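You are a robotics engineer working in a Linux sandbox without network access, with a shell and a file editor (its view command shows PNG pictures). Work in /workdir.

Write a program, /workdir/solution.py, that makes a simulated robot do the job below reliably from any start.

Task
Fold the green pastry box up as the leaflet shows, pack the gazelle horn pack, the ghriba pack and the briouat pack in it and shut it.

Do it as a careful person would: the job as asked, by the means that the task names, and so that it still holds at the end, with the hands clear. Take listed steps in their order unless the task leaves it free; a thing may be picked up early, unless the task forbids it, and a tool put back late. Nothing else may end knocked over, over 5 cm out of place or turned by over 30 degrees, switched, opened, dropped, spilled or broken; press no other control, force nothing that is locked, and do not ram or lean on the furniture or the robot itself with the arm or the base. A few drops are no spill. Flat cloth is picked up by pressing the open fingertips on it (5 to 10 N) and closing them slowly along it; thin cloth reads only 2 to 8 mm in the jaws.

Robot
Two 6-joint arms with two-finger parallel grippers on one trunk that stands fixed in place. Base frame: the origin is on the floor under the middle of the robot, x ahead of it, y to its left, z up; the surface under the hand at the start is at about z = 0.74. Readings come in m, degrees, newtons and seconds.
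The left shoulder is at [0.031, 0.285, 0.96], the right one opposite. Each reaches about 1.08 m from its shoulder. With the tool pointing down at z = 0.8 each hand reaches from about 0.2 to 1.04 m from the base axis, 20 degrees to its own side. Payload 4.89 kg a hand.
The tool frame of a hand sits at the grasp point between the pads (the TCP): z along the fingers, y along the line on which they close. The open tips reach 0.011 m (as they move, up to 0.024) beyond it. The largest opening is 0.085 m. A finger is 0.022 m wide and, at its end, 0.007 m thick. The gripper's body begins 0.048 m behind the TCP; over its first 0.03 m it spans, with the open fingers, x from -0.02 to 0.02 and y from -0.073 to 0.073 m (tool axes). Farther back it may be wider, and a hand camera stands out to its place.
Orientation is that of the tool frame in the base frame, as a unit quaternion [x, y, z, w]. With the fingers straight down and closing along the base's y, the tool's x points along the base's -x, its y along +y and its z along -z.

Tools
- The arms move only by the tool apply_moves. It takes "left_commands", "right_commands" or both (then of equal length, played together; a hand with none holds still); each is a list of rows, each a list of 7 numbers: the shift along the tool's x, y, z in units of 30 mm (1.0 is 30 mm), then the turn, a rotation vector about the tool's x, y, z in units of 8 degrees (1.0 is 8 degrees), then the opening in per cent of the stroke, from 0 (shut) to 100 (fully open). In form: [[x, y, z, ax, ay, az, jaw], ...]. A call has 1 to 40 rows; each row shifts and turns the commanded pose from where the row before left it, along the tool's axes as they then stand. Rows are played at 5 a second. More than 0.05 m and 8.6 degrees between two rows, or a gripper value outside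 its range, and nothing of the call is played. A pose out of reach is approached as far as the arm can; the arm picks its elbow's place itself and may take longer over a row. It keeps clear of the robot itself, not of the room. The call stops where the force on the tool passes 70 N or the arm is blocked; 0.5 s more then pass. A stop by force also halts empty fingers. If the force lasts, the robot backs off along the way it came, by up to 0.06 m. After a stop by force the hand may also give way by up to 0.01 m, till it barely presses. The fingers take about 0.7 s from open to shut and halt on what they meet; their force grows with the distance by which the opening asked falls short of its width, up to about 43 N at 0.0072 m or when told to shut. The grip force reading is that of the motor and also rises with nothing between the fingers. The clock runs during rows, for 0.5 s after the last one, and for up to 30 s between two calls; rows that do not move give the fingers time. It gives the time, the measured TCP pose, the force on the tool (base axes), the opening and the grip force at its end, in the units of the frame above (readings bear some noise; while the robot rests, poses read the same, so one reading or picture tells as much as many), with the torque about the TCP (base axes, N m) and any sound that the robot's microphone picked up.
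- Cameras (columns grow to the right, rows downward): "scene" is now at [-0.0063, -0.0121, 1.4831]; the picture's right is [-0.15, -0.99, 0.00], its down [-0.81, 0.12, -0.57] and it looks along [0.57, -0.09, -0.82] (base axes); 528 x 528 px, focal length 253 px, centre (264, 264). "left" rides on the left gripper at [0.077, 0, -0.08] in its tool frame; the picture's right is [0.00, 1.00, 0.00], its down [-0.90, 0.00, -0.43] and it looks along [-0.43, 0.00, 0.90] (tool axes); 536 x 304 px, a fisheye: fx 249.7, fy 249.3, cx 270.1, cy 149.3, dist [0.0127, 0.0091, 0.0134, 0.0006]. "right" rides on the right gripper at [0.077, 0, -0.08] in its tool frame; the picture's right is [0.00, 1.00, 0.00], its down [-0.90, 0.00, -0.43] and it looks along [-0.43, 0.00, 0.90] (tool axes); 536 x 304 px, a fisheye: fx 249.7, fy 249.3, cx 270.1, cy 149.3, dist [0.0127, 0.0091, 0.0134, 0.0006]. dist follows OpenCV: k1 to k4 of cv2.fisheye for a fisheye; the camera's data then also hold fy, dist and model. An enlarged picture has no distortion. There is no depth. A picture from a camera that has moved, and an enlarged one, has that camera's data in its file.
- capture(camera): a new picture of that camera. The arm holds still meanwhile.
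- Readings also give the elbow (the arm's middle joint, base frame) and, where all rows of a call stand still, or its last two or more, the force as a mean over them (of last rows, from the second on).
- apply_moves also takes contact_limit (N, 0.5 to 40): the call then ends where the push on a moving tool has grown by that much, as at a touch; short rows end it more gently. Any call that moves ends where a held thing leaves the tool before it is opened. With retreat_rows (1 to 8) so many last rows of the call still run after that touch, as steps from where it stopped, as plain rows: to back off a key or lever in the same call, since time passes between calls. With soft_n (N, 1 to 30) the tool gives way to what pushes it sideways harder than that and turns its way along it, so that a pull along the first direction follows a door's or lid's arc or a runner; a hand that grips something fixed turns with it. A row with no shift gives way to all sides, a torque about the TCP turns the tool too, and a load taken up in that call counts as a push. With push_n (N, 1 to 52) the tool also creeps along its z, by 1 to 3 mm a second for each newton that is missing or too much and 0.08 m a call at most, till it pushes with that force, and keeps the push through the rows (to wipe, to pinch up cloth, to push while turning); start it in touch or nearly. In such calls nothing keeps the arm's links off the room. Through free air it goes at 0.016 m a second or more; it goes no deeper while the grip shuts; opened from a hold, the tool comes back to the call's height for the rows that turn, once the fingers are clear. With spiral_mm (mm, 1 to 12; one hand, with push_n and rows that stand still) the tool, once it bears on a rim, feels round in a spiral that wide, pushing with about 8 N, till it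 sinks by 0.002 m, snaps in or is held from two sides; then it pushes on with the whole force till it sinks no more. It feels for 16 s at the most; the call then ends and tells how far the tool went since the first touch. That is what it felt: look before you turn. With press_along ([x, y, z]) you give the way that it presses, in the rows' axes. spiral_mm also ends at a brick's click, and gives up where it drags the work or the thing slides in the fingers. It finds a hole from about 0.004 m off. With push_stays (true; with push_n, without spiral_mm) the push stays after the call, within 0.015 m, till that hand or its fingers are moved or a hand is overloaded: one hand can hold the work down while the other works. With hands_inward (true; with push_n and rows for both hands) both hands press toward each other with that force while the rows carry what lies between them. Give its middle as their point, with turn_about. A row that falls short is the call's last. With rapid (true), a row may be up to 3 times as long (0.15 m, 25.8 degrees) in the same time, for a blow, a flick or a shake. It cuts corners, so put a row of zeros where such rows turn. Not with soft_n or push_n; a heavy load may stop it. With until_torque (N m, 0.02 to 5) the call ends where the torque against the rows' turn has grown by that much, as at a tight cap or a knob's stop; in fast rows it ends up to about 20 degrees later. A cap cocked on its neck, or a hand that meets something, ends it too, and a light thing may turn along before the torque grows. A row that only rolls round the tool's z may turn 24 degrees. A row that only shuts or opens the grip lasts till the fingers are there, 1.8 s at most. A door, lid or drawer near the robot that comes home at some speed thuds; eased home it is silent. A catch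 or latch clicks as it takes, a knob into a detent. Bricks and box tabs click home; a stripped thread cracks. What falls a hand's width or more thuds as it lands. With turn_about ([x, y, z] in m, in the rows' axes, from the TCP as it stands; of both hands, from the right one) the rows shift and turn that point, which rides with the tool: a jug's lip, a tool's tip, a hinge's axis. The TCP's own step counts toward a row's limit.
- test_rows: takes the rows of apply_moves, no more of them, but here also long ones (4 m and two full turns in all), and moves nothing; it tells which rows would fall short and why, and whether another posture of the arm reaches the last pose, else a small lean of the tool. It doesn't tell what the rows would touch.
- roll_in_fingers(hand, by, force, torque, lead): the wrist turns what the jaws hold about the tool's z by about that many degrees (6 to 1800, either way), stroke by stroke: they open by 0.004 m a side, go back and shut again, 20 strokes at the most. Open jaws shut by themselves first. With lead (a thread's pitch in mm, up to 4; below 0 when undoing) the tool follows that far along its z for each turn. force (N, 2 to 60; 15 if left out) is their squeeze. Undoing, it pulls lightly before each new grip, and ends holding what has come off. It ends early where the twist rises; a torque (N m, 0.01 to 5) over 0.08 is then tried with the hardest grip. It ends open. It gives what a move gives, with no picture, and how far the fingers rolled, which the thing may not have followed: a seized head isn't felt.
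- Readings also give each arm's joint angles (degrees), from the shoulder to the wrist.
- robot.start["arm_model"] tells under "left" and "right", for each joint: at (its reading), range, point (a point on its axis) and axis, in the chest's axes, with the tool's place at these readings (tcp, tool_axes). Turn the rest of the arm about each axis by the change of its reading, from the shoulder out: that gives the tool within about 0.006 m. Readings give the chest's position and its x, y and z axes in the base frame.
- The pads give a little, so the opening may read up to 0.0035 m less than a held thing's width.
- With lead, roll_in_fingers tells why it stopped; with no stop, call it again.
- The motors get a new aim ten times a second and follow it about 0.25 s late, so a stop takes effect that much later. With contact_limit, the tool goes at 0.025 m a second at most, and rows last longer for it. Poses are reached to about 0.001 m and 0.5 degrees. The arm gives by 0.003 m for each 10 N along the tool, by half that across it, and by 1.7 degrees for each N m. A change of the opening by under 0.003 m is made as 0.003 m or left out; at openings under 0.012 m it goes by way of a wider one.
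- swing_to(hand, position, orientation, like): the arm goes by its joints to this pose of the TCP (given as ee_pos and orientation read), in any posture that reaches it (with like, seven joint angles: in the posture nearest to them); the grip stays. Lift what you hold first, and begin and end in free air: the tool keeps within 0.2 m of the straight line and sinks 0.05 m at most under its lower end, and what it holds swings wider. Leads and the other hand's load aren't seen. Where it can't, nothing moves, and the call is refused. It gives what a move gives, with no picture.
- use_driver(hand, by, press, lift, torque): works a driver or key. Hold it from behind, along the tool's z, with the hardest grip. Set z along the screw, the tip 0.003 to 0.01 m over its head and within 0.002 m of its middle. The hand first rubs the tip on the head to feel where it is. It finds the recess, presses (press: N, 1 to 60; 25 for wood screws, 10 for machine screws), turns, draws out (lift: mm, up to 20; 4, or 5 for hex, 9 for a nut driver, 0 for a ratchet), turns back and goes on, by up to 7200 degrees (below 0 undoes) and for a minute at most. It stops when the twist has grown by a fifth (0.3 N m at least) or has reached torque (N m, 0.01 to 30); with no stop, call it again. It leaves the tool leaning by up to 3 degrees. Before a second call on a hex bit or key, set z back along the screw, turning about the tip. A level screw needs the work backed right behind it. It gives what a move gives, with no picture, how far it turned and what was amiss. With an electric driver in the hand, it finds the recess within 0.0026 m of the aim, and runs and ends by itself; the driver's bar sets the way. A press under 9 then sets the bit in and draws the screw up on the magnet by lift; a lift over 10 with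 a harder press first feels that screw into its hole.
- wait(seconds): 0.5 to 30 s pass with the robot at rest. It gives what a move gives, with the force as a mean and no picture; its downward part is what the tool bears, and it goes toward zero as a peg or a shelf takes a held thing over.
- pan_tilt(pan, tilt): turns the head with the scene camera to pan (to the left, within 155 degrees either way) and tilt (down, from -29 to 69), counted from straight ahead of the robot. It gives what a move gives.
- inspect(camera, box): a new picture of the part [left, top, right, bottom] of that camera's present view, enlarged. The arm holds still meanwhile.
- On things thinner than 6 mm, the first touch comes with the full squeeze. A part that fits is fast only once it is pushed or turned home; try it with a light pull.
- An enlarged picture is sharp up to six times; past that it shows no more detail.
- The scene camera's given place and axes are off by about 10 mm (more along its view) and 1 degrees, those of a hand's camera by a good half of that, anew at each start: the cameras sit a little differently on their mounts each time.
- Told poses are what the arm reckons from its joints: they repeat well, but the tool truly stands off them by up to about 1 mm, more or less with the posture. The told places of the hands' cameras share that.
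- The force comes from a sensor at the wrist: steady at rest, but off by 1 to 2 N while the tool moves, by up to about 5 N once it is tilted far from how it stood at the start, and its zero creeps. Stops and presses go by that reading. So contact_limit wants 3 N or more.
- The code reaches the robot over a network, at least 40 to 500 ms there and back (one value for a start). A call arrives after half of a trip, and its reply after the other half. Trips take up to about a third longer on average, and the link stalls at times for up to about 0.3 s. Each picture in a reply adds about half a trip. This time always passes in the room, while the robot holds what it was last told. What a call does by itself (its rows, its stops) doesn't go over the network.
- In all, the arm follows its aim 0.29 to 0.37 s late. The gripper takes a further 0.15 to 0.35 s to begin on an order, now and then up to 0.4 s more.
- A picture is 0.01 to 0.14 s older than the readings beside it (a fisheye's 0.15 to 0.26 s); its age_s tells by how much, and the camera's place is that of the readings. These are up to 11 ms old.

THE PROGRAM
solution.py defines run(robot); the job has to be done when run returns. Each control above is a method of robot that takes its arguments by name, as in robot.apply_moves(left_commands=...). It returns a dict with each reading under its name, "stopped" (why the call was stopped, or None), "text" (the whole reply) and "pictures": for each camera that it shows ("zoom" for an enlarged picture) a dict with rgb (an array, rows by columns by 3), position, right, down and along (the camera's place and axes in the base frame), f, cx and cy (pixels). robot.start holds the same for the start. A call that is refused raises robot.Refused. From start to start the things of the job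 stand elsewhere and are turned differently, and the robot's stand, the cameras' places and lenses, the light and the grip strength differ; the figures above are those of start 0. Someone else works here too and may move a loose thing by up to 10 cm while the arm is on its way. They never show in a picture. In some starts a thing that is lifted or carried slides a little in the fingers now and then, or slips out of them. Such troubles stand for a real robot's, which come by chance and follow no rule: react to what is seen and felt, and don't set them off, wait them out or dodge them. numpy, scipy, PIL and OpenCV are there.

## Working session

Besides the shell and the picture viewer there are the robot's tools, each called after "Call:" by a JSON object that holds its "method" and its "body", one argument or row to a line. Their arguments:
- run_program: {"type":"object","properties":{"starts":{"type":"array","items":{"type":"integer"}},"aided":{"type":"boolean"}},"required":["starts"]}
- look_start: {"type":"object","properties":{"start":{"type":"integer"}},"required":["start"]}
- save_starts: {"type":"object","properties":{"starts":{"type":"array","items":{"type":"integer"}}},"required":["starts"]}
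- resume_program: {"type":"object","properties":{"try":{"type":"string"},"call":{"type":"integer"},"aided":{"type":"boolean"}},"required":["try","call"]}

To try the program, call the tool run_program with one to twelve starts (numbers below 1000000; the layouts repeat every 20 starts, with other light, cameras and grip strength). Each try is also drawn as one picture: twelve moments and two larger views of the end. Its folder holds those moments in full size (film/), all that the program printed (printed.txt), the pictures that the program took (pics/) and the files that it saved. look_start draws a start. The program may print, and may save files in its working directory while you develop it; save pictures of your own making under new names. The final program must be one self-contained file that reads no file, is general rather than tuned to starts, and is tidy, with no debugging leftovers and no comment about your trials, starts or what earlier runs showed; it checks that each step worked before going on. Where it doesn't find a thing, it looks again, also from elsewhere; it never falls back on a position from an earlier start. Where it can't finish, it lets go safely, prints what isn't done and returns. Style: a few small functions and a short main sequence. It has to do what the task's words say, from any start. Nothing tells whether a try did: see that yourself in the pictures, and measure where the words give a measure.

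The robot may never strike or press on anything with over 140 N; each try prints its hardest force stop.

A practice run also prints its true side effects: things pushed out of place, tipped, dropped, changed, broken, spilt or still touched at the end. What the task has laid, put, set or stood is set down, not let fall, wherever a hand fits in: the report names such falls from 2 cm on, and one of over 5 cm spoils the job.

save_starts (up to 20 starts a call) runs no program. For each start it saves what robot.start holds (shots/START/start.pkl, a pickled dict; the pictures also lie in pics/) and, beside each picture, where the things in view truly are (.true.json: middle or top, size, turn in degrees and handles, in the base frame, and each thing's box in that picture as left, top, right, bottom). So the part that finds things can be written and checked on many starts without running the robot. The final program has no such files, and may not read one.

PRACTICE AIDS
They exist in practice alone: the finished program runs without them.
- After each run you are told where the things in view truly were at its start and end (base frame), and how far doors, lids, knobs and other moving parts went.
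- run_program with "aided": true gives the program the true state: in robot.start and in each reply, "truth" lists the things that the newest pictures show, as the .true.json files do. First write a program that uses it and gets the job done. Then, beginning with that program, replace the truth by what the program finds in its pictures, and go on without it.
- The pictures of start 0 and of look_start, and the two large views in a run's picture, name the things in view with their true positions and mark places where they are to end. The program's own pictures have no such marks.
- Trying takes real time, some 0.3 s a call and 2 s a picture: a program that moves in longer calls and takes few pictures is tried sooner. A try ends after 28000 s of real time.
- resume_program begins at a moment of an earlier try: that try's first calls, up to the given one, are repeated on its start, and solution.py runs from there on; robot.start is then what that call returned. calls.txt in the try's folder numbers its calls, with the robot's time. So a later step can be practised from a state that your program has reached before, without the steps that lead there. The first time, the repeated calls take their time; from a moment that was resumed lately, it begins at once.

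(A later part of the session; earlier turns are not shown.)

```bash
cd /workdir; cat > brief.sh <<'E'
# only anomalies and repeated looks
for d in runs/$1*; do echo "== ${d#runs/}: $(grep -v '^   packs\|^   count' $d/log.txt | awk '/ @ /{if(n>1||bad)printf "\n  %s%s", head, acc; head=$0; acc=""; n=0; bad=0; if($0~/wall over|back wall/)n=-1; next} /^ [0-9]+ t/{n++; acc=acc" |"substr($0,1,110); last=$0; next} /The box is/{next} {bad=1; acc=acc" |"substr($0,1,130)} END{if(n>1||bad)printf "\n  %s%s", head, acc; printf "\n  last:%s", substr(last,1,90)}' | sed 's/  */ /g')"; done
E
chmod +x brief.sh; ./brief.sh 064
```

```text
== 064_start11: 
 ghriba pack @ 362 | > packing the ghriba pack: the pack has moved | > packing the ghriba pack: stopped in row 3 (left hand): the held thing left the tool; the commanded pose is now the measured on
 last: 476 t1025 r1007 a0.98 (587,0,-92.5) err -1.0 -0.5 -0.5 L=91
== 064_start16: 
 last: 445 t1111 r1065 a0.98 (577,0,-91.1) err 1.6 -0.8 -0.1 L=91
== 064_start20: 
 last: 421 t956 r959 a0.98 (591,3,-91.2) err -0.5 0.8 -0.2 L=91
== 064_start21: 
 front wall @ 75 | STOP 85 stopped in row 4 (left hand): the force on the tool passed its limit at 70 N (the readings are from after the | > raising the front wall: stopped in row 4 (left hand): the force on the tool passed its limit at 70 N (the readings are from af | 92 t157 r117 a1.00 (535,151,-120.1) err 0.1 -0.0 -0.4 FW=0/0 | 115 t234 r196 a1.00 (535,152,-120.3) err -0.2 1.1 -0.0 FW=88/88
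 last: 455 t1126 r1068 a0.98 (549,-1,-90.0) err -0.5 -1.3 -0.0 L=91
== 064_start29: 
 in right ears @ 155 | check 165 (580,-83,-0.1) err 29.9 120.5 -18.6 BW=89/121 | > folding in the right ears: the box has moved | measure 0.11 170 !box(590,-227,741,18,t0) BW=88 FW=87 LBE=-13 LFE=-14 RFE=-14 | 174 t343 r334 a1.00 (590,-227,18.2) err 0.2 -0.0 -0.2 RFE=-14/-14 RBE=-13 | 234 t477 r460 a1.00 (539,2,-90.3) err 0.1 0.3 0.1 RFE=89 RBE=90
 last: 482 t1078 r1032 a0.98 (537,1,-90.4) err -0.5 -1.3 0.1 L=92
== 064_start30: 
 front wall @ 96 | measure 0.12 106 !box(581,69,742,146,t0) | 110 t158 r127 a1.00 (581,68,146.0) err -0.7 0.9 -0.4 FW=-0 | STOP 116 stopped in row 6 (right hand): the force on the tool passed its limit at 70 N (the readings are from after the | > raising the front wall: stopped in row 6 (right hand): the force on the tool passed its limit at 70 N (the readings are from a | 121 t179 r142 a1.00 (583,69,145.9) err -1.1 0.2 -0.2 FW=-0 | 144 t252 r225 a1.00 (584,70,145.9) err -1.1 -0.1 -0.1 FW=89
 last: 486 t1068 r1035 a0.98 (585,-2,-90.2) err 0.2 -0.5 -0.2 L=92
== 064_start32: 
 | > moving a pack aside: the pack has moved
 last: 460 t1034 r1006 a0.98 (555,3,-88.7) err -0.7 -0.5 0.1 L=91
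== 064_start34: 
 last: 440 t1048 r1005 a0.98 (586,4,-91.5) err -0.5 -0.4 -0.5 L=91
== 064_start35: 
 last: 448 t1126 r1051 a0.99 (602,1,-90.3) err -0.7 -0.0 -0.3 L=91
== 064_start37: 
 gazelle horn pack @ 315 | > packing the gazelle horn pack: the pack has moved
 last: 436 t1084 r1001 a0.98 (607,2,-90.6) err -0.5 1.1 0.4 L=91
== 064_start5: 
 last: 464 t987 r1006 a0.99 (580,-1,-88.1) err 0.3 -0.9 -0.1 L=91
== 064_start6: 
 last: 441 t978 r964 a0.98 (585,2,-88.1) err 0.4 -0.1 -0.1 L=91
```

```bash
cd /workdir
awk '$1>=76 && $1<=86' runs/064_start21/trace.txt | cut -c1-150; echo; awk '$1>=111 && $1<=117' runs/064_start30/trace.txt | cut -c1-150; echo;  awk '$1>=122 && $1<=133' runs/064_start30/trace.txt | cut -c1-150; ls pics | head -30 | tr '\n' ' '; grep -n "at 70 N" runs/064_start21/calls.txt runs/064_start21/printed.txt | cut -c1-400
```

```text
76 apply t128 r [578.3 177.  803.4] F[-0.2 -0.8 -0.7] g40.0 
77 apply t129 r [577.  178.1 804.4] F[-0.3 -0.7 -1. ] g40.0 
79 apply t130 r [577.2 178.  776.6] F[-0.5 -0.4 -0.8] g40.0 
80 apply t134 r [577.7 178.9 766.9] F[-8.4 -3.  42.2] g42.8 
81 apply t136 r [577.3 179.2 767. ] F[  3.8 -10.1  37.8] g42.8 
82 apply t139 l [446.2 254.2 770.5] F[-0.1  0.3  0.7] g0.0 r [577.2 179.3 767. ] F[ 3.8 -9.5 37.1] g42.8 
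83 apply t140 l [445.9 253.7 769.6] F[-0.4  0.1  0.1] g0.0 r [577.2 179.3 767. ] F[ 3.5 -9.6 37.7] g42.8 
84 apply t142 l [445.9 253.9 764.1] F[-0.7  1.7  4.2] g0.0 r [577.2 179.4 767. ] F[ 3.9 -9.3 37.3] g42.8 
85 apply t143 l [449.5 251.8 764. ] F[0.5 1.  2.4] g0.0 r [578.  180.  767.8] F[-1.3 -1.8  3.4] g40.5 stopped in row 4 (left hand): the force on the t
86 apply t145 l [449.4 251.7 764.4] F[0.  0.2 1.2] g14.0 r [578.1 180.  767.9] F[-1.1 -2.5  2.9] g40.5 

111 apply t164 r [593.2  32.9 805.3] F[ 1.1 -0.6  0.8] g40.0 
112 apply t164 r [592.2  33.6 805.3] F[ 0.7 -0.6  0.4] g40.0 
114 apply t166 r [592.3  34.  776.8] F[ 0.5 -0.1  0.1] g40.0 
115 apply t169 r [592.2  33.6 766.9] F[-6.  -5.4 41.9] g42.0 
116 apply t171 r [593.8  34.7 767.9] F[-1.8 -1.2  4.7] g39.3 stopped in row 6 (right hand): the force on the tool passed its limit at 70 N (the readin
117 apply t172 r [593.7  34.8 768.3] F[-0.8 -0.5  0.5] g53.5 

122 apply t184 r [548.4  64.9 802.2] F[ 0.7 -0.4  0.8] g40.5 
123 apply t185 r [547.2  65.4 805.1] F[-0.4 -1.1  0.2] g40.5 
125 apply t186 r [547.4  65.4 776.6] F[-0.5 -0.5  0.7] g40.5 
126 apply t190 r [548.6  66.7 766.2] F[-3.7 -2.3 38.8] g42.8 
127 apply t192 r [549.5  67.8 766. ] F[-10.9 -13.7  40.7] g43.2 
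128 apply t198 l [632.4 191.8 770. ] F[ 0.2  0.1 -0.3] g0.0 r [549.9  68.8 766.1] F[ -9.6 -11.8  40.1] g43.2 
129 apply t198 l [632.4 191.9 769.8] F[ 0.2  0.2 -0.3] g0.0 r [549.9  68.8 766.1] F[ -9.9 -10.6  40.1] g43.2 
130 apply t200 l [632.1 192.1 763.3] F[-1.2  0.8  1.8] g0.0 r [550.1  68.9 766.1] F[ -9.4 -10.4  39.6] g43.2 
131 apply t203 l [629.5 187.8 763.6] F[ 8.7 14.   0.7] g0.0 r [550.2  68.9 766.1] F[-10.  -11.2  40.4] g43.2 
132 apply t205 l [614.7 166.6 807.3] F[4.2 5.5 2.5] g0.0 r [550.2  68.9 766.1] F[ -9.2 -10.3  39.7] g43.2 
133 apply t206 l [631.  189.9 805.7] F[ 0.  -0.3 -0.5] g0.0 r [550.2  69.  766.1] F[ -9.6 -10.8  40. ] g43.2 
all.png leaf.png m.png runs/064_start21/printed.txt:1:raising the front wall: stopped in row 4 (left hand): the force on the tool passed its limit at 70 N
```

View /workdir/pics/leaf.png

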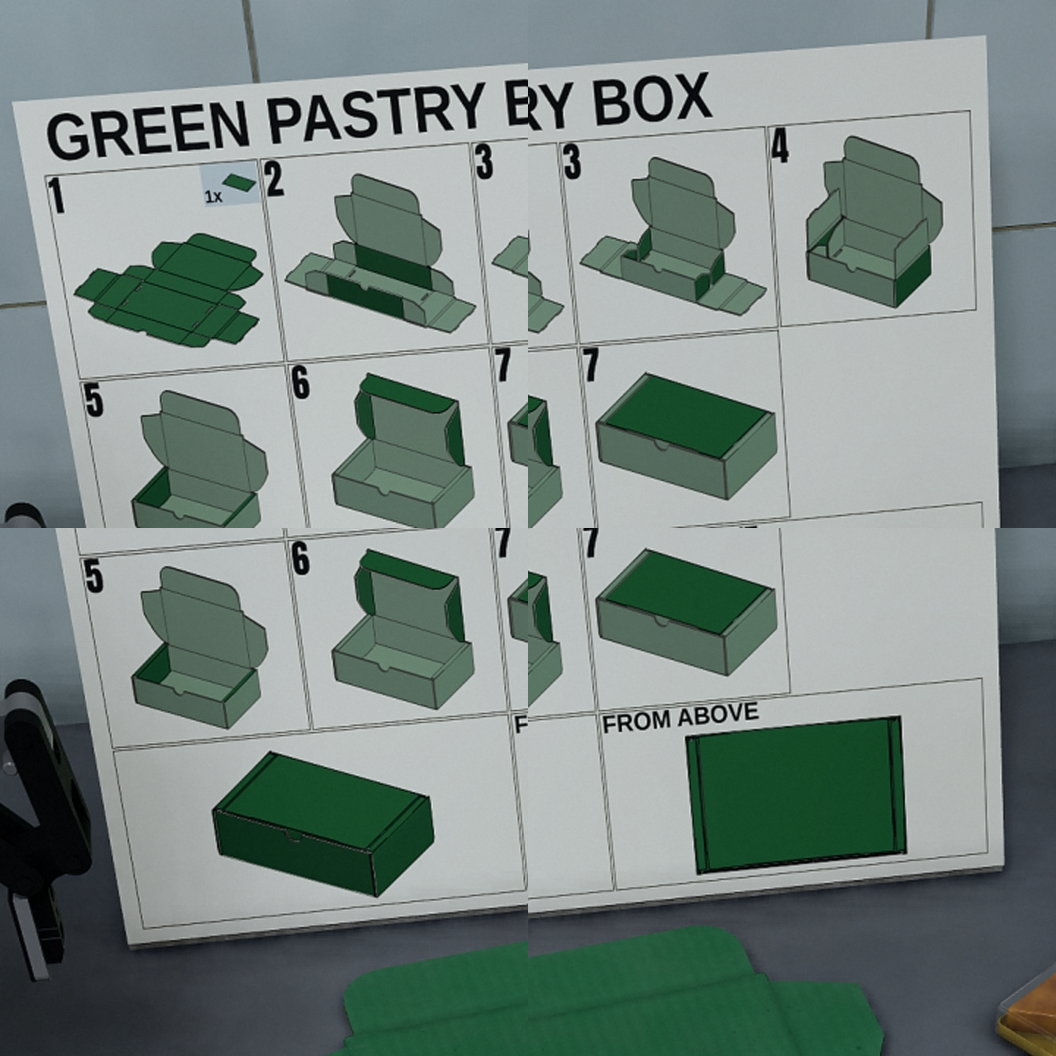

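View /workdir/runs/064_start32/film.png

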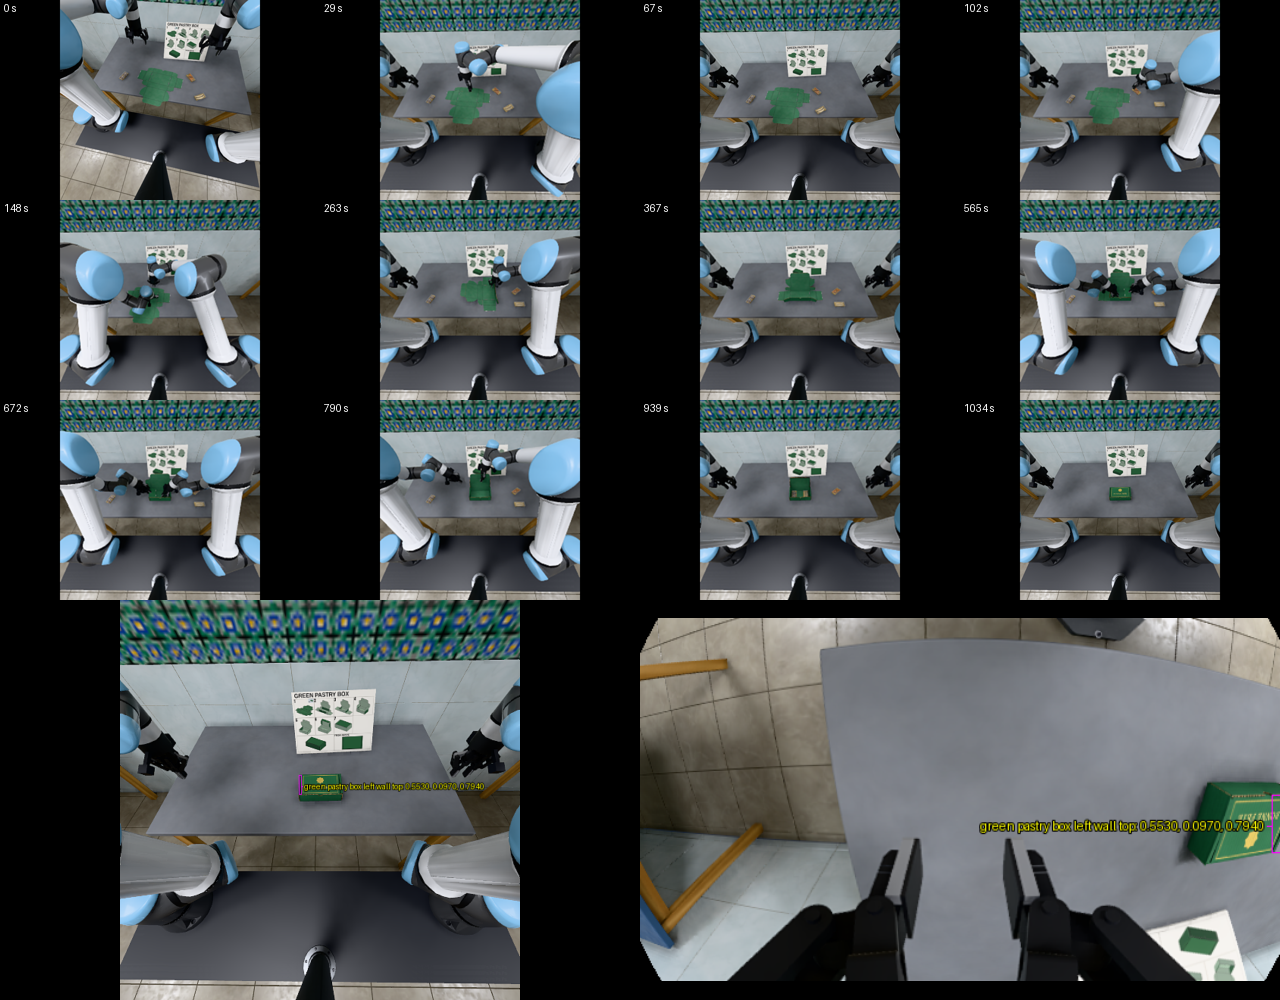

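```bash
cd /workdir; grep -H "> packing\|> moving\|thud" runs/0{53,54,60,64}_start*/log.txt | cut -c6-150; sed -n '/ghriba pack @/,/lid @/p' runs/064_start11/log.txt | cut -c1-170; awk '$1>=380 && $1<=402' runs/064_start11/trace.txt | cut -c1-170; grep -h "count 2\.[6-9]\|count 3" runs/06[04]_start*/log.txt | cut -c1-150
```

```text
053_start10/log.txt:  > packing the ghriba pack: stopped in row 8 (left hand): the held thing left the tool; the commanded pose is now the measur
053_start4/log.txt:  > packing the gazelle horn pack: stopped in row 3 (right hand): the held thing left the tool; the commanded pose is now the 
054_start18/log.txt:  > moving a pack aside: the pack has moved
054_start18/log.txt:  > moving a pack aside: stopped in row 7 (left hand): the held thing left the tool; the commanded pose is now the measured o
054_start8/log.txt:  > moving a pack aside: the fingers missed the pack
064_start11/log.txt:  > packing the ghriba pack: the pack has moved
064_start11/log.txt:  > packing the ghriba pack: stopped in row 3 (left hand): the held thing left the tool; the commanded pose is now the measur
064_start32/log.txt:  > moving a pack aside: the pack has moved
064_start37/log.txt:  > packing the gazelle horn pack: the pack has moved
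ghriba pack @ 362
   count 0.97 gaz[44.  2. 12.] y0 t0
   packs ghr(460,407) bri(625,-410)
  > packing the ghriba pack: the pack has moved
   count 0.97 gaz[44.  2. 12.] y0 t0
   packs ghr(453,504) bri(625,-410)
  > packing the ghriba pack: stopped in row 3 (left hand): the held thing left the tool; the commanded pose is now the measured one
   count 0.97 gaz[44.  2. 12.] y0 t0
   packs ghr(452,503) bri(625,-410)
   count 1.96 gaz[44.  2. 12.] y0 t0 ghr[-43.  -0.  12.] y0 t0
briouat pack @ 424
   count 1.96 gaz[44.  2. 12.] y0 t0 ghr[-43.  -0.  12.] y0 t0
   packs bri(625,-410)
   count 2.93 gaz[59.  1. 12.] y0 t0 ghr[-56.  -1.  12.] y1 t0 bri[ 2.  0. 12.] y0 t0
lid @ 459
380 wait t854 l [ 439.4  479.6 1000.1] F[-0.3 -0.4 -0.5] g84.8 r [ 440.2 -480.1 1000.1] F[-0.5 -0.2  0.8] g50.4 
385 apply t859 l [452.8 501.8 821.8] F[-0.9  1.1  0.1] g84.8 
386 apply t860 l [453.5 501.2 820.3] F[-0.9  1.3 -0.1] g84.8 
387 wait t861 l [453.4 501.4 820.3] F[-0.9  0.9 -0.1] g84.8 r [ 440.2 -480.1 1000.1] F[-0.8 -0.1  0.5] g50.4 
389 apply t862 l [447.4 500.  787.6] F[-0.5  0.5  0.2] g70.1 
390 apply t864 l [447.6 500.1 765. ] F[-0.7  0.5 -0.7] g70.1 
391 apply t866 l [447.6 500.1 765. ] F[-0.5  0.5 -0.4] g44.8 
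392 apply t868 l [447.2 497.9 797.6] F[-0.7  0.7 -0.8] g38.4 stopped in row 3 (left hand): the held thing left the tool; the commanded pose is now the measured one
393 apply t869 l [447.2 497.8 797.8] F[-0.8  0.8 -0.7] g52.5 
394 apply t870 l [446.9 489.7 856.8] F[-1.1  0.7 -0.6] g52.5 
395 apply t875 l [440.7 479.9 999.9] F[-0.1 -0.1 -0.4] g52.5 
396 apply t876 l [ 439.7  479.9 1000.2] F[ 0.2 -0.2 -0.2] g52.5 
399 pan_t t877 
400 wait t879 l [ 439.7  479.9 1000.1] F[ 0.1  0.  -0.2] g52.5 r [ 440.2 -480.1 1000.1] F[-0.5  0.   0.2] g50.4 
   count 2.95 gaz[56.  0. 12.] y-0 t0 ghr[-56.   1.  12.] y1 t0 bri[ 0.  1. 12.] y-0 t0
   count 2.90 gaz[58.  1. 12.] y-1 t0 ghr[-57.   4.  12.] y-1 t0 bri[-0. -2. 12.] y-1 t0
   count 2.96 gaz[55. -0. 12.] y-0 t0 ghr[-55.  -1.  12.] y1 t0 bri[ 0.  3. 12.] y-1 t0
   count 2.98 gaz[57.  2. 12.] y-1 t0 ghr[-57.   1.  12.] y-1 t0 bri[ 0.  2. 12.] y-1 t0
   count 2.93 gaz[59.  1. 12.] y0 t0 ghr[-56.  -1.  12.] y1 t0 bri[ 2.  0. 12.] y0 t0
   count 2.93 gaz[54.  0. 12.] y-0 t0 ghr[-55.   0.  12.] y1 t0 bri[ 0.  1. 12.] y-0 t0
   count 2.93 gaz[57.  1. 12.] y0 t0 ghr[-56.   0.  12.] y1 t0 bri[-0.  0. 12.] y0 t0
   count 2.98 gaz[57. -0. 12.] y-1 t0 ghr[-54.   1.  12.] y1 t0 bri[ 1. -0. 12.] y0 t0
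   count 2.97 gaz[57.  1. 12.] y0 t0 ghr[-56.  -1.  12.] y-1 t0 bri[-0.  2. 12.] y0 t0
   count 2.89 gaz[59.  1. 12.] y-1 t0 ghr[-57.  -3.  12.] y1 t0 bri[ 1.  2. 12.] y-1 t0
   count 2.94 gaz[55.  1. 12.] y-0 t0 ghr[-55.   2.  12.] y1 t0 bri[ 0.  2. 12.] y-0 t0
   count 2.93 gaz[57. -1. 12.] y0 t0 ghr[-57.  -1.  12.] y0 t0 bri[ 0. -0. 12.] y-1 t0
   count 2.96 gaz[57.  1. 12.] y0 t0 ghr[-56.   1.  12.] y-1 t0 bri[-0.  1. 12.] y-1 t0
   count 2.92 gaz[58.  0. 12.] y-0 t0 ghr[-57.   0.  12.] y1 t0 bri[ 1. -1. 12.] y1 t0
   count 2.90 gaz[55.  0. 12.] y-1 t0 ghr[-55.   1.  12.] y1 t0 bri[ 0.  3. 12.] y0 t0
   count 2.92 gaz[55. -2. 12.] y-1 t0 ghr[-55.  -1.  12.] y0 t0 bri[ 0. -1. 12.] y0 t0
```

```bash
cd /workdir && wc -l core.py sight.py job.py && cat core.py
```

```text
  234 core.py
  359 sight.py
  697 job.py
 1290 total
import contextlib
import re

import numpy as np
from scipy.spatial.transform import Rotation

HANDS = ('left', 'right')
SIDE = {'left': 1, 'right': -1}
UP = np.array([0., 0., 1.])
TABLE = 740.
PARKED = 1000.


def rot(axis, degrees):
    axis = np.eye(3)['xyz'.index(axis)] if isinstance(axis, str) else np.asarray(axis, float)
    return Rotation.from_rotvec(axis * np.radians(degrees)).as_matrix()


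def heading(degrees):
    return np.array([np.cos(np.radians(degrees)), np.sin(np.radians(degrees)), 0.])


def bearing(v):
    return np.degrees(np.arctan2(v[1], v[0]))


def wrap(degrees):
    return (degrees + 180) % 360 - 180


def unit(v):
    return v / np.maximum(np.linalg.norm(v, axis=-1, keepdims=True), 1e-9)


def attitude(camera, lean=0, toward=0):
    """Fingers down, the hand camera on the side `camera`, the wrist leant over to the side `toward`."""
    x = heading(camera)
    return rot(heading(toward + 90), lean) @ np.column_stack([x, np.cross(-UP, x), -UP])


def finger_length(gap):
    return np.sqrt(57.15 ** 2 - (gap / 2 - 6.2) ** 2) - 32.8


class Pose:
    def __init__(self, p, R, gap):
        self.p, self.R, self.gap = np.array(p, float), R, gap

    def moved(self, shift):
        return Pose(self.p + shift, self.R, self.gap)

    def with_gap(self, gap):
        return Pose(self.p, self.R, gap)


class Frame:
    def __init__(self, x, y, yaw, z=TABLE):
        self.o, self.yaw, self.R = np.array([x, y, z], float), yaw, rot('z', yaw)

    def point(self, p):
        return self.o + self.R @ np.asarray(p, float)

    def local(self, p):
        return (p - self.o) @ self.R

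    def pose(self, p, R, gap=0, at=(0, 0, 0)):
        R = self.R @ R
        return Pose(self.point(p) - R @ (np.array(at) + [0, 0, finger_length(gap)]), R, gap)


def arm_plane(hand, pose):
    """The wrist as seen from the shoulder, and the bearing of the upright plane that the arm moves in."""
    wrist = pose.p - 242 * pose.R[:, 2] - (60, 420 * SIDE[hand], 960)
    return wrist, bearing(wrist) + SIDE[hand] * np.degrees(np.arcsin(min(134 / np.hypot(*wrist[:2]), 1)))


def spare_reach(hand, pose):
    """How much farther than to this pose the arm could stretch."""
    wrist, plane = arm_plane(hand, pose)
    forearm_end = wrist - 100 * unit(np.cross(pose.R[:, 2], heading(plane + 90)))
    return 810 - np.hypot(forearm_end @ heading(plane), forearm_end[2])


def drawn_in(hand, pose):
    """The pose, drawn toward the shoulder if it is out of reach."""
    return pose.moved(1.2 * min(spare_reach(hand, pose), 0) * heading(arm_plane(hand, pose)[1]))


def posture(hand, pose):
    """A pose's lean (a rotation vector), its turn within the wrist's range, and its margin from the arm's limits."""
    back, (wrist, plane) = -pose.R[:, 2], arm_plane(hand, pose)
    lean = unit(np.cross(UP, back)) * np.arccos(np.clip(back[2], -1, 1))
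    turn = wrap(bearing(Rotation.from_rotvec(-lean).apply(pose.R[:, 0])) - plane - 180)
    return lean, plane + 180 + turn, min((np.hypot(*wrist[:2]) - 265) / 2, spare_reach(hand, pose) / 2, 175 - abs(turn))


def ease(hand, poses):
    return min(posture(hand, pose)[2] for pose in poses)


def in_steps(at, path, step, turn):
    """The path from the pose `at`, cut up into poses at most `step` mm and `turn` degrees apart."""
    poses = []
    for goal in path:
        spin = Rotation.from_matrix(at.R.T @ goal.R).as_rotvec(degrees=True)
        n = int(max(np.linalg.norm(goal.p - at.p) / step, np.linalg.norm(spin) / turn) - 1e-6) + 1
        poses += [Pose(at.p + t * (goal.p - at.p), at.R @ Rotation.from_rotvec(t * spin, degrees=True).as_matrix(), goal.gap)
                  for t in np.arange(1, n + 1) / n]
        at = goal
    return poses


def row(at, goal):
    spin = Rotation.from_matrix(at.R.T @ goal.R).as_rotvec(degrees=True)
    return [float(v) for v in (*(at.R.T @ (goal.p - at.p) / 30), *(spin / 8), np.clip(goal.gap / .85, 0, 100))]


class Trouble(Exception):
    """Something did not go as planned."""


class Arms:
    def __init__(self, robot):
        self.robot, self.reply, self.aim, self.clicks = robot, robot.start, {}, 0
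        for hand in HANDS:
            self.aim[hand] = self.measured(hand)

    def measured(self, hand):
        r = self.reply
        return Pose(np.array(r[hand + '_ee_pos']) * 1000, Rotation.from_quat(r[hand + '_orientation']).as_matrix(),
                    min(85., r[hand + '_grip_width'] * 1000))

    def tip(self, hand, at=(0, 0, 0)):
        m = self.measured(hand)
        return m.p + m.R @ (np.array(at) + [0, 0, finger_length(m.gap)])

    def force(self, hand):
        return np.array(self.reply[hand + '_ft_force'])

    def move(self, paths, step=40, turn=8, brushing=False, **options):
        """Play these paths together; tells whether a touch ended them. When `brushing`, a lost contact doesn't."""
        poses = {hand: in_steps(self.aim[hand], path, step, turn) for hand, path in paths.items()}
        count = max(map(len, poses.values()))
        poses = {hand: p + p[-1:] * (count - len(p)) for hand, p in poses.items()}
        for first in range(0, count, 40):
            parts = {hand: p[first:first + 40] for hand, p in poses.items()}
            rows = {hand + '_commands': list(map(row, [self.aim[hand], *p], p)) for hand, p in parts.items()}
            self.reply = self.robot.apply_moves(**rows, **options)
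            self.clicks += ''.join(re.findall('heard:.*', self.reply['text'])).count('click')
            stop = self.reply['stopped'] or ''.join(re.findall('.*out of reach.*', self.reply['text']))
            for hand, p in parts.items():
                self.aim[hand] = self.measured(hand).with_gap(p[-1].gap) if stop or 'push_n' in options else p[-1]
            if brushing and 'held thing left' in stop:
                played = min(first + int(re.search(r'row (\d+)', stop)[1]), count - 1)
                return self.move({hand: p[played:] for hand, p in poses.items()}, step, turn, True, **options)
            if stop and ('contact_limit' not in options or re.search('held thing left|out of reach', stop)):
                raise Trouble(stop)
            if stop:
                return True
        return False

    def go(self, hand, *path, **options):
        return self.move({hand: path}, **options)

    def shift(self, hand, by, **options):
        return self.go(hand, self.aim[hand].moved(np.asarray(by, float)), **options)

    def jaws(self, hand, gap):
        self.go(hand, self.aim[hand].with_gap(gap))
        return self.measured(hand).gap

    def feel(self, hand, way, newtons=3.5, step=2):
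        return self.shift(hand, way, step=step, contact_limit=newtons)

    def route(self, hand, goal, height):
        """Up, over at `height` (of the TCP) while turning the way that the wrist allows, and down."""
        start = self.aim[hand]
        (l0, c0), (l1, c1) = posture(hand, start)[:2], posture(hand, goal)[:2]
        a, b = start.p.copy(), goal.p.copy()
        a[2], b[2] = max(a[2], height), max(b[2], height)
        n = int(max(np.linalg.norm(b - a) / 45, np.hypot(c1 - c0, np.degrees(np.linalg.norm(l1 - l0))) / 7.5)) + 1
        path = [Pose(a, start.R, start.gap)]
        for t in np.arange(1, n + 1) / n:
            R = Rotation.from_rotvec(l0 + t * (l1 - l0)).as_matrix() @ attitude(c0 + t * (c1 - c0))
            path.append(Pose(a + t * (b - a), R, goal.gap))
        return [drawn_in(hand, pose) for pose in path] + [goal]

    def travel(self, height, **goals):
        self.move({hand: self.route(hand, goal, height) for hand, goal in goals.items()}, step=46, turn=8.4)
        off = {hand: [goal] for hand, goal in goals.items() if self.settle(hand, goal) > 1}
        if off:
            self.move(off)

    def settle(self, hand, goal=None):
        """In free air: take the measured pose as the aim; gives its distance from `goal`."""
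        goal, now = goal or self.aim[hand], self.measured(hand)
        self.aim[hand] = now.with_gap(goal.gap)
        return np.linalg.norm(now.p - goal.p) + 2 * np.degrees(Rotation.from_matrix(now.R.T @ goal.R).magnitude())

    def press(self, hand, way, newtons, rows=8, **options):
        at = self.aim[hand]
        self.go(hand, *[at] * rows, push_n=newtons, press_along=list(at.R.T @ way), **options)

    def withdraw(self, hand, by):
        with contextlib.suppress(Trouble):
            self.go(hand, drawn_in(hand, self.aim[hand].moved(by)), step=20, brushing=True)
        self.settle(hand)

    def let_go(self, hand):
        self.withdraw(hand, 30 * (UP - self.aim[hand].R[:, 2]))

    def wait(self, seconds):
        self.reply = self.robot.wait(seconds=seconds)

    def park(self, *hands):
        goals = {h: Pose((440, 480 * SIDE[h], PARKED), attitude(180), self.aim[h].gap) for h in hands or HANDS}
        away = {h: goal for h, goal in goals.items() if self.settle(h, goal) > 5}
        if away:
            self.travel(PARKED, **away)

    def holds_pack(self, hand):
        return self.aim[hand].gap < 40 and 42 < self.measured(hand).gap < 49

    def retreat(self):
        """From wherever a move was broken off: set down what is held, let go, back out and park."""
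        for hand in HANDS:
            with contextlib.suppress(Trouble):
                if self.holds_pack(hand):
                    self.feel(hand, (TABLE + 6 - self.tip(hand)[2]) * UP, step=5)
            if self.tip(hand)[2] < TABLE + 220:
                with contextlib.suppress(Trouble):
                    self.jaws(hand, min(85, self.measured(hand).gap + 14))
                self.let_go(hand)
        self.park()
```

```bash
cd /workdir && cat sight.py
```

```text
from core import *
import cv2
from scipy.optimize import least_squares
from scipy.ndimage import gaussian_filter1d, minimum_filter1d

HALF_CARD = 1.5
PACK = (45, 91, 19)
TRAY = 5
PASTRIES = {'gazelle horn pack': (1.4, .19), 'ghriba pack': (.95, .1), 'briouat pack': (1., .33)}
WORKSPACE = (660, 0), (840, 1200)


def both_halves(half):
    return half + [(-x, y) for x, y in reversed(half)]


def box_panels():
    """The flat blank: for each panel its parent, a point on its crease, the way out from it, and its outline."""
    panels = {
        'floor': (None, (0, 59), (0, -1), both_halves([(98.3, -59), (98.3, 59)])),
        'front': ('floor', (0, -59), (0, -1), both_halves([(95, -59), (95, -112), (11, -112), (8, -104), (.1, -101)])),
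        'back': ('floor', (0, 59), (0, 1), both_halves([(95, 59), (95, 112)])),
        'lid': ('back', (0, 112), (0, 1), both_halves([(87, 112), (87, 226.6)])),
        'flap': ('lid', (0, 226.6), (0, 1), both_halves([(83, 226.6), (83, 254), (80.5, 263.5), (73.5, 270.5), (64, 273)]))}
    ear = [(95, 61.5), (149, 61.5), (149, 94.5), (122, 108.5), (95, 110)]
    for s in (1, -1):
        for name, parent, crease, outline in (
                ('front ear', 'front', 95, [(x, -y) for x, y in ear]),
                ('back ear', 'back', 95, ear),
                ('wing', 'lid', 87, [(87, 114), (97, 116), (106, 122), (120, 141), (131, 163), (131, 204.3), (87, 219.5)]),
                ('outer', 'floor', 98.3, [(98.3, -60.5), (151.3, -60.5), (151.3, 60.5), (98.3, 60.5)]),
                ('rim', ('outer', s), 151.3, [(151.3, -56), (158.1, -56), (158.1, 56), (151.3, 56)]),
                ('inner', ('rim', s), 158.1, [(158.1, -56), (209.3, -53), (209.3, 53), (158.1, 56)])):
            panels[name, s] = (parent, (crease * s, 0), (s, 0), [(x * s, y) for x, y in outline])
    return panels


PANELS = box_panels()
NAMES = list(PANELS)
GOLD_FRAME = both_halves([(78.9, 118.3), (78.9, 220.3)])


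class Blank:
    """The flat blank as a map of panel numbers, and points along the edges of its panels."""

    def __init__(self, spacing=5):
        self.map = np.full((1000, 1000), -1, np.int16)
        outlines = [(i, np.array(panel[3], float), False) for i, panel in enumerate(PANELS.values())]
        for i, corners, _ in outlines:
            cv2.fillPoly(self.map, [np.int32(np.round((corners + (250, 150)) * 2))], i)
        marks = []
        for i, corners, printed in outlines + [(NAMES.index('lid'), np.array(GOLD_FRAME), True)]:
            sense = np.sign(cv2.contourArea(np.float32(corners), oriented=True))
            for a, b in zip(corners, np.roll(corners, -1, 0)):
                length = np.linalg.norm(b - a)
                normal = sense * np.array([b[1] - a[1], a[0] - b[0], 0]) / length
                marks += [([*(a + t * (b - a)), 0], normal, i, printed)
                          for t in np.linspace(0, 1, int(length / spacing) + 1)[1:-1]]
        self.points, self.normals, self.panel, self.printed = map(np.array, zip(*marks))
        self.cut = self.panel_at(self.points + 3.5 * self.normals) < 0

    def panel_at(self, points):
        x, y = np.clip(np.round((points[:, :2] + (250, 150)) * 2), 0, 999).astype(int).T
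        return self.map[y, x]


BLANK = Blank()


class Box(Frame):
    """Where the box stands, and how far each crease is folded."""

    def __init__(self, values):
        self.values = {**dict.fromkeys(NAMES, 0.), **values}
        super().__init__(self['x'], self['y'], self['yaw'])

    def __getitem__(self, name):
        return self.values[name]

    def changed(self, values):
        return Box({**self.values, **dict(values)})

    def placings(self):
        """Rotation and shift of each panel, from the flat blank to the base frame."""
        placed = {None: (self.R, self.o + HALF_CARD * UP)}
        for name, (parent, crease, out, _) in PANELS.items():
            (R, t), crease = placed[parent], np.array([*crease, 0])
            fold = rot((out[1], -out[0], 0), self[name])
            placed[name] = R @ fold, t + R @ (crease - fold @ crease)
        return tuple(np.array([placed[name][i] for name in NAMES]) for i in (0, 1))

    def place(self, points, panel):
        R, t = self.placings()
        return np.einsum('nij,nj->ni', R[panel], points) + t[panel]

    def outlines(self):
        return [np.array(p[3]) @ R[:, :2].T + t for p, R, t in zip(PANELS.values(), *self.placings())]

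    def first_hit(self, eye, points, own):
        """How far along each ray from the eye another panel than its own is first met; the point is at 1."""
        first = np.full(len(points), np.inf)
        for i, (R, t) in enumerate(zip(*self.placings())):
            start, way = (eye - t) @ R, (points - eye) @ R
            far = -start[2] / np.where(abs(way[:, 2]) < 1e-6, 1e-6, way[:, 2])
            met = (far > 0) & (own != i) & (BLANK.panel_at(start + far[:, None] * way) == i)
            first[met] = np.minimum(first, far)[met]
        return first


class View:
    """A picture, with its camera's pose put right by `error` (shift and turn in the camera's axes)."""

    def __init__(self, picture, error):
        self.picture, self.rgb = picture, np.float32(picture['rgb'])
        red, green, blue = np.moveaxis(self.rgb, -1, 0)
        self.green, self.tan = (green - red) / (green + red + 30), (red - blue) / (red + blue + 30)
        self.correct(error)

    def correct(self, error):
        axes = np.column_stack([self.picture[k] for k in ('right', 'down', 'along')])
        self.eye = np.array(self.picture['position']) * 1000 + axes @ error[:3]
        self.axes = axes @ Rotation.from_rotvec(error[3:], degrees=True).as_matrix()

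    def project(self, points):
        p, seen = self.picture, (points - self.eye) @ self.axes
        across, depth = seen[..., :2], seen[..., 2:]
        if p.get('model') == 'fisheye':
            angle = np.arctan2(np.linalg.norm(across, axis=-1, keepdims=True), depth)
            flat = unit(across) * angle * np.polyval([*p['dist'][::-1], 1], angle ** 2)
        else:
            flat = across / np.maximum(depth, 1)
        return flat * (p['f'], p.get('fy', p['f'])) + (p['cx'], p['cy'])

    def sample(self, image, pixels):
        return cv2.remap(image, np.float32(pixels - .5), None, cv2.INTER_LINEAR, borderMode=cv2.BORDER_REPLICATE)

    def shows(self, pixels, margin=3):
        return np.all((pixels > margin) & (pixels < np.array(self.green.shape[::-1]) - margin), axis=-1)


class Edges:
    """The edges that a view ought to show of the box, and where it does show them, within `reach` mm.

    Against the background an edge is a fall in green; a raw cut that faces the camera is a tan line.
    """

    def __init__(self, view, box, reach):
        R, _ = box.placings()
        face, out = R[BLANK.panel, :, 2], np.einsum('nij,nj->ni', R[BLANK.panel], BLANK.normals)
        middle = box.place(BLANK.points, BLANK.panel)
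        ray, along = unit(middle - view.eye), np.cross(face, out)
        facing, cut_facing = -np.sum(ray * face, 1), -np.sum(ray * out, 1)
        side = np.sign(facing)[:, None]
        tan_cut = BLANK.cut & (cut_facing > .45) & (middle[:, 2] > TABLE + 10)
        points = BLANK.points + side * HALF_CARD * UP * ~tan_cut[:, None]
        corner, beyond = box.place(points, BLANK.panel), side * unit(np.cross(ray, along))
        ahead = 1 - 4 / np.linalg.norm(corner - view.eye, axis=1)
        hidden = np.any([box.first_hit(view.eye, corner + k * beyond, BLANK.panel) < ahead for k in (-2, 2)], 0)
        bare = np.isinf(box.first_hit(view.eye, corner + 4 * beyond, -1)) & (abs(facing) > .15)
        line, pixels = tan_cut | (BLANK.printed & (facing < -.25)), view.project(corner)
        keep = (line | bare & ~BLANK.printed) & ~hidden & view.shows(pixels)
        self.view, self.points, self.panel, self.line = view, points[keep], BLANK.panel[keep], line[keep]
        tangent = view.project((corner + along)[keep]) - pixels[keep]
        step = view.project((corner + beyond)[keep]) - pixels[keep]
        self.normal = unit(step - unit(tangent) * np.sum(step * unit(tangent), 1, keepdims=True))
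        self.scale = np.sum(step * self.normal, 1)
        self.measure(pixels[keep], tangent, reach)

    def measure(self, pixels, tangent, reach):
        offsets = np.arange(-reach - 4, reach + 4.1, .5)
        across = pixels[:, None] + offsets[:, None] * (self.normal * self.scale[:, None])[:, None]
        green, tan = (np.mean([self.view.sample(image, across + t * tangent[:, None]) for t in np.linspace(-3, 3, 5)], 0)
                      for image in (self.view.green, self.view.tan))
        strength = np.where(self.line[:, None], -100 * gaussian_filter1d(tan, 2.5, axis=1, order=2),
                            -55 * gaussian_filter1d(green, 2, axis=1, order=1))
        self.evidence = np.clip(strength[:, 8:-8].max(1), 0, 1) - .3
        peaks = np.where((strength >= np.roll(strength, 1, 1)) & (strength > np.roll(strength, -1, 1)), strength, 0)
        best = 8 + np.argmax((np.minimum(peaks, .8 + .2 * peaks) * (1 - .4 * (offsets / reach) ** 2))[:, 8:-8], 1)
        rows = np.arange(len(best))
        before, peak, after = (strength[rows, best + k] for k in (-1, 0, 1))
        offset = offsets[best] + .25 * np.clip((after - before) / np.maximum(2 * peak - before - after, 1e-6), -2, 2)
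        self.found = peaks[rows, best] > .35
        self.target = pixels + self.normal * (self.scale * offset)[:, None]

    def misses(self, box):
        off = self.view.project(box.place(self.points, self.panel)) - self.target
        return (np.sum(off * self.normal, 1) / self.scale)[self.found]


def carried_by(fold, name):
    return name is not None and (name == fold or carried_by(fold, PANELS[name][0]))


def scan(view, box, states):
    """The box in that one of these states (crease angles, by name) that the view bears out best."""
    moved = np.array([any(carried_by(fold, name) for fold in states[0]) for name in NAMES])

    def evidence(trial):
        edges = Edges(view, trial, 1)
        return edges.evidence[moved[edges.panel]].sum()
    return max((box.changed(state) for state in states), key=evidence)


def fit(view, box, folds=(), reaches=(12, 6, 3)):
    """The box's place, and the angles of these creases, that bring its edges onto those in the view."""
    names = ['x', 'y', 'yaw', *folds]
    prior = np.array([box[n] for n in names])
    for reach in reaches:
        edges = Edges(view, box, reach)
        values = least_squares(lambda v: np.r_[edges.misses(box.changed(zip(names, v))), (v - prior) / 10],
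                               [box[n] for n in names], loss='cauchy', f_scale=reach / 4, diff_step=1e-5, max_nfev=8).x
        box = box.changed(zip(names, np.r_[values[:3], np.clip(values, prior - 12, prior + 12)[3:]]))
    return box


def calibrate(views, box):
    """From views of the flat blank by all cameras: where the blank truly lies, and each camera's mounting error."""
    cameras = sorted({camera for camera, _ in views})
    spread = np.tile([8., 8., 8., .8, .8, .8], len(cameras))
    edges = [Edges(view, fit(view, box, reaches=(25, 15, 8, 4)), 5) for _, view in views]

    def unpack(v):
        errors = dict(zip(cameras, v[3:].reshape(-1, 6)))
        for camera, view in views:
            view.correct(errors[camera])
        return box.changed(zip(('x', 'y', 'yaw'), v)), errors

    def misses(v):
        placed = unpack(v)[0]
        return np.concatenate([e.misses(placed) for e in edges] + [2 * v[3:] / spread])

    values = np.r_[box['x'], box['y'], box['yaw'], 0 * spread]
    for tolerance in (5, 1, .7):
        values = least_squares(misses, values, loss='soft_l1' if tolerance > 1 else 'cauchy', f_scale=tolerance, x_scale='jac', max_nfev=60).x
        placed, errors = unpack(values)
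        edges = [Edges(view, placed, 3) for _, view in views]
    return placed, errors


def agreement(view, box):
    """The share of the box's edges that the view shows where they ought to be."""
    found = Edges(view, box, 2).found
    return found.sum() / max(len(found), 60)


class Top:
    """What a view shows of a level plane, as from straight above: rows run along x, columns along y."""

    def __init__(self, view, centre, size, step, height=0):
        self.x, self.y = (c + np.arange(-(s // (2 * step)), s // (2 * step) + 1) * step for c, s in zip(centre, size))
        x, y = np.meshgrid(self.x, self.y, indexing='ij')
        self.step, self.points = step, np.stack([x, y, np.full(x.shape, TABLE + height)], -1)
        pixels = view.project(self.points)
        self.rgb, self.green, self.tan = (view.sample(image, pixels) for image in (view.rgb, view.green, view.tan))
        self.shown = view.shows(pixels) & (self.rgb.sum(-1) > 60)
        self.green -= np.percentile(self.green[self.shown], 30) if self.shown.any() else 0
        self.plain = self.shown & (self.green < .06)
        self.tan -= np.median(self.tan[self.plain]) if self.plain.any() else 0

    def paint(self, polygons):
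        mask = np.zeros(self.shown.shape, np.uint8)
        for polygon in polygons:
            cells = (polygon[:, 1::-1] - (self.y[0], self.x[0])) / self.step
            cv2.fillPoly(mask, [np.int32(np.round(cells * 16))], 1, shift=4)
        return mask

    def clearance(self, blocked):
        return cv2.distanceTransform(np.uint8(~blocked), cv2.DIST_L2, 5) * self.step


def search(view, box):
    """The box moved and turned to where its silhouette covers most green."""
    top, frame = Top(view, *WORKSPACE, 4), Top(view, box.o, (900, 900), 4)
    green = np.float32(np.clip(top.green / .12, 0, 1) - .5) * top.shown
    best = (-np.inf, box)
    for turn in range(0, 360, 5):
        turned = box.changed({'yaw': wrap(box.yaw + turn)})
        shadow = frame.paint([view.eye + (p - view.eye) * (TABLE - view.eye[2]) / (p[:, 2:] - view.eye[2])
                              for p in turned.outlines()])
        kernel = np.float32(2 * shadow) - cv2.dilate(shadow, np.ones((11, 11), np.uint8))
        score = cv2.filter2D(green, -1, kernel, borderType=cv2.BORDER_CONSTANT)
        i, j = np.unravel_index(score.argmax(), score.shape)
        if score[i, j] > best[0]:
            best = score[i, j], turned.changed({'x': top.x[i], 'y': top.y[j]})
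    return fit(view, best[1], reaches=(20, 10, 6))


class Table:
    """The table's front edge, the foot of the leaflet that stands at its back, and where its top is bare."""

    def __init__(self, view):
        self.top = top = Top(view, *WORKSPACE, 4)
        x, y = top.points[..., 0], top.points[..., 1]
        middle = top.plain & (abs(x - 620) < 110) & (abs(y) < 500)
        light = top.rgb.sum(-1) / np.median(top.rgb.sum(-1)[middle])
        warm = cv2.blur(top.tan - np.median(top.tan[middle]), (3, 3)) > .035
        ahead = top.plain & (abs(y) < 400)
        floor_share = (warm & ahead).sum(1) / np.maximum(ahead.sum(1), 1)
        self.edge = top.x[np.argmax(np.cumsum(floor_share - .5))] + 20
        white = cv2.erode(np.uint8((light > 1.33) & ahead & (x > self.edge + 300)), np.ones((4, 4), np.uint8))
        if white.any():
            cv2.fillConvexPoly(white, cv2.convexHull(cv2.findNonZero(white)), 1)
        self.back = minimum_filter1d(np.where(white.any(0), top.x[white.argmax(0)] - 12, self.edge + 600), 13)
        self.within = (x > self.edge) & (x < self.back) & (abs(y) < 570)
        self.bare = self.within & top.plain & (light < 1.5)

    def foot(self, y0, y1):
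        """The nearest that the leaflet comes between these two lines."""
        return self.back[(self.top.y >= y0) & (self.top.y <= y1)].min()


def pack_scores(top, yaws):
    """For each place, how well a pack's gold tray fits there, and at which of these turns."""
    warm = np.float32(np.clip((top.tan - .02) / .05, 0, 1) * top.shown)
    cells = np.arange(-(66 // top.step), 66 // top.step + 1) * top.step
    x, y = np.meshgrid(cells, cells, indexing='ij')
    scores = []
    for yaw in yaws:
        c, s, _ = heading(yaw)
        beyond = np.maximum(abs(x * c + y * s) - PACK[1] / 2, abs(y * c - x * s) - PACK[0] / 2)
        within, near = (np.clip((edge - beyond) / 3 + .5, 0, 1) for edge in (1, 10))
        kernel = within / within.sum() - .7 * (near - within) / (near - within).sum()
        scores.append(cv2.filter2D(warm, -1, np.float32(kernel), borderType=cv2.BORDER_CONSTANT))
    return np.max(scores, 0), np.asarray(yaws)[np.argmax(scores, 0)]


def spot_packs(view, table):
    """Frames, with x along their length, of all on the table that looks like a pack."""
    top = Top(view, *WORKSPACE, 4, TRAY)
    scores, yaws = pack_scores(top, np.arange(0, 180, 10))
    scores[~table.within] = 0
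    packs = []
    while scores.max() > .45 and len(packs) < 6:
        at = np.unravel_index(scores.argmax(), scores.shape)
        packs.append(Frame(*top.points[at][:2], yaws[at]))
        along, across, _ = np.moveaxis(packs[-1].local(top.points), -1, 0)
        scores[(abs(along) < 70) & (abs(across) < 42)] = 0
    return packs


def fit_pack(view, near, height=0, within=30):
    """The exact frame of a pack that lies about `near`, its foot at `height`; None if there is none."""
    for step, reach, turns in ((3, within, np.arange(-90, 90, 6)), (1, 6, np.arange(-6, 7))):
        top = Top(view, near.o, [2 * reach + 170] * 2, step, height + TRAY)
        scores, yaws = pack_scores(top, near.yaw + turns)
        scores[np.linalg.norm(top.points[..., :2] - near.o[:2], axis=-1) > reach] = 0
        at = np.unravel_index(scores.argmax(), scores.shape)
        near = Frame(*top.points[at][:2], yaws[at])
    return near if scores.max() > .55 else None


def unlikeness(view, pack):
    """For each kind of pack, how far the pastries in this one are from it in lightness and in colour."""
    top = Top(view, pack.o, (200, 200), 2, 12)
    along, across, _ = np.moveaxis(pack.local(top.points), -1, 0)
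    inside = (abs(along) < 34) & (abs(across) < 15)
    light = np.median(top.rgb.sum(-1)[inside]) / np.median(top.rgb.sum(-1)[top.plain])
    looks = np.array([light, np.median(top.tan[inside])])
    return {kind: np.linalg.norm((looks - usual) / (.3, .07)) for kind, usual in PASTRIES.items()}
```

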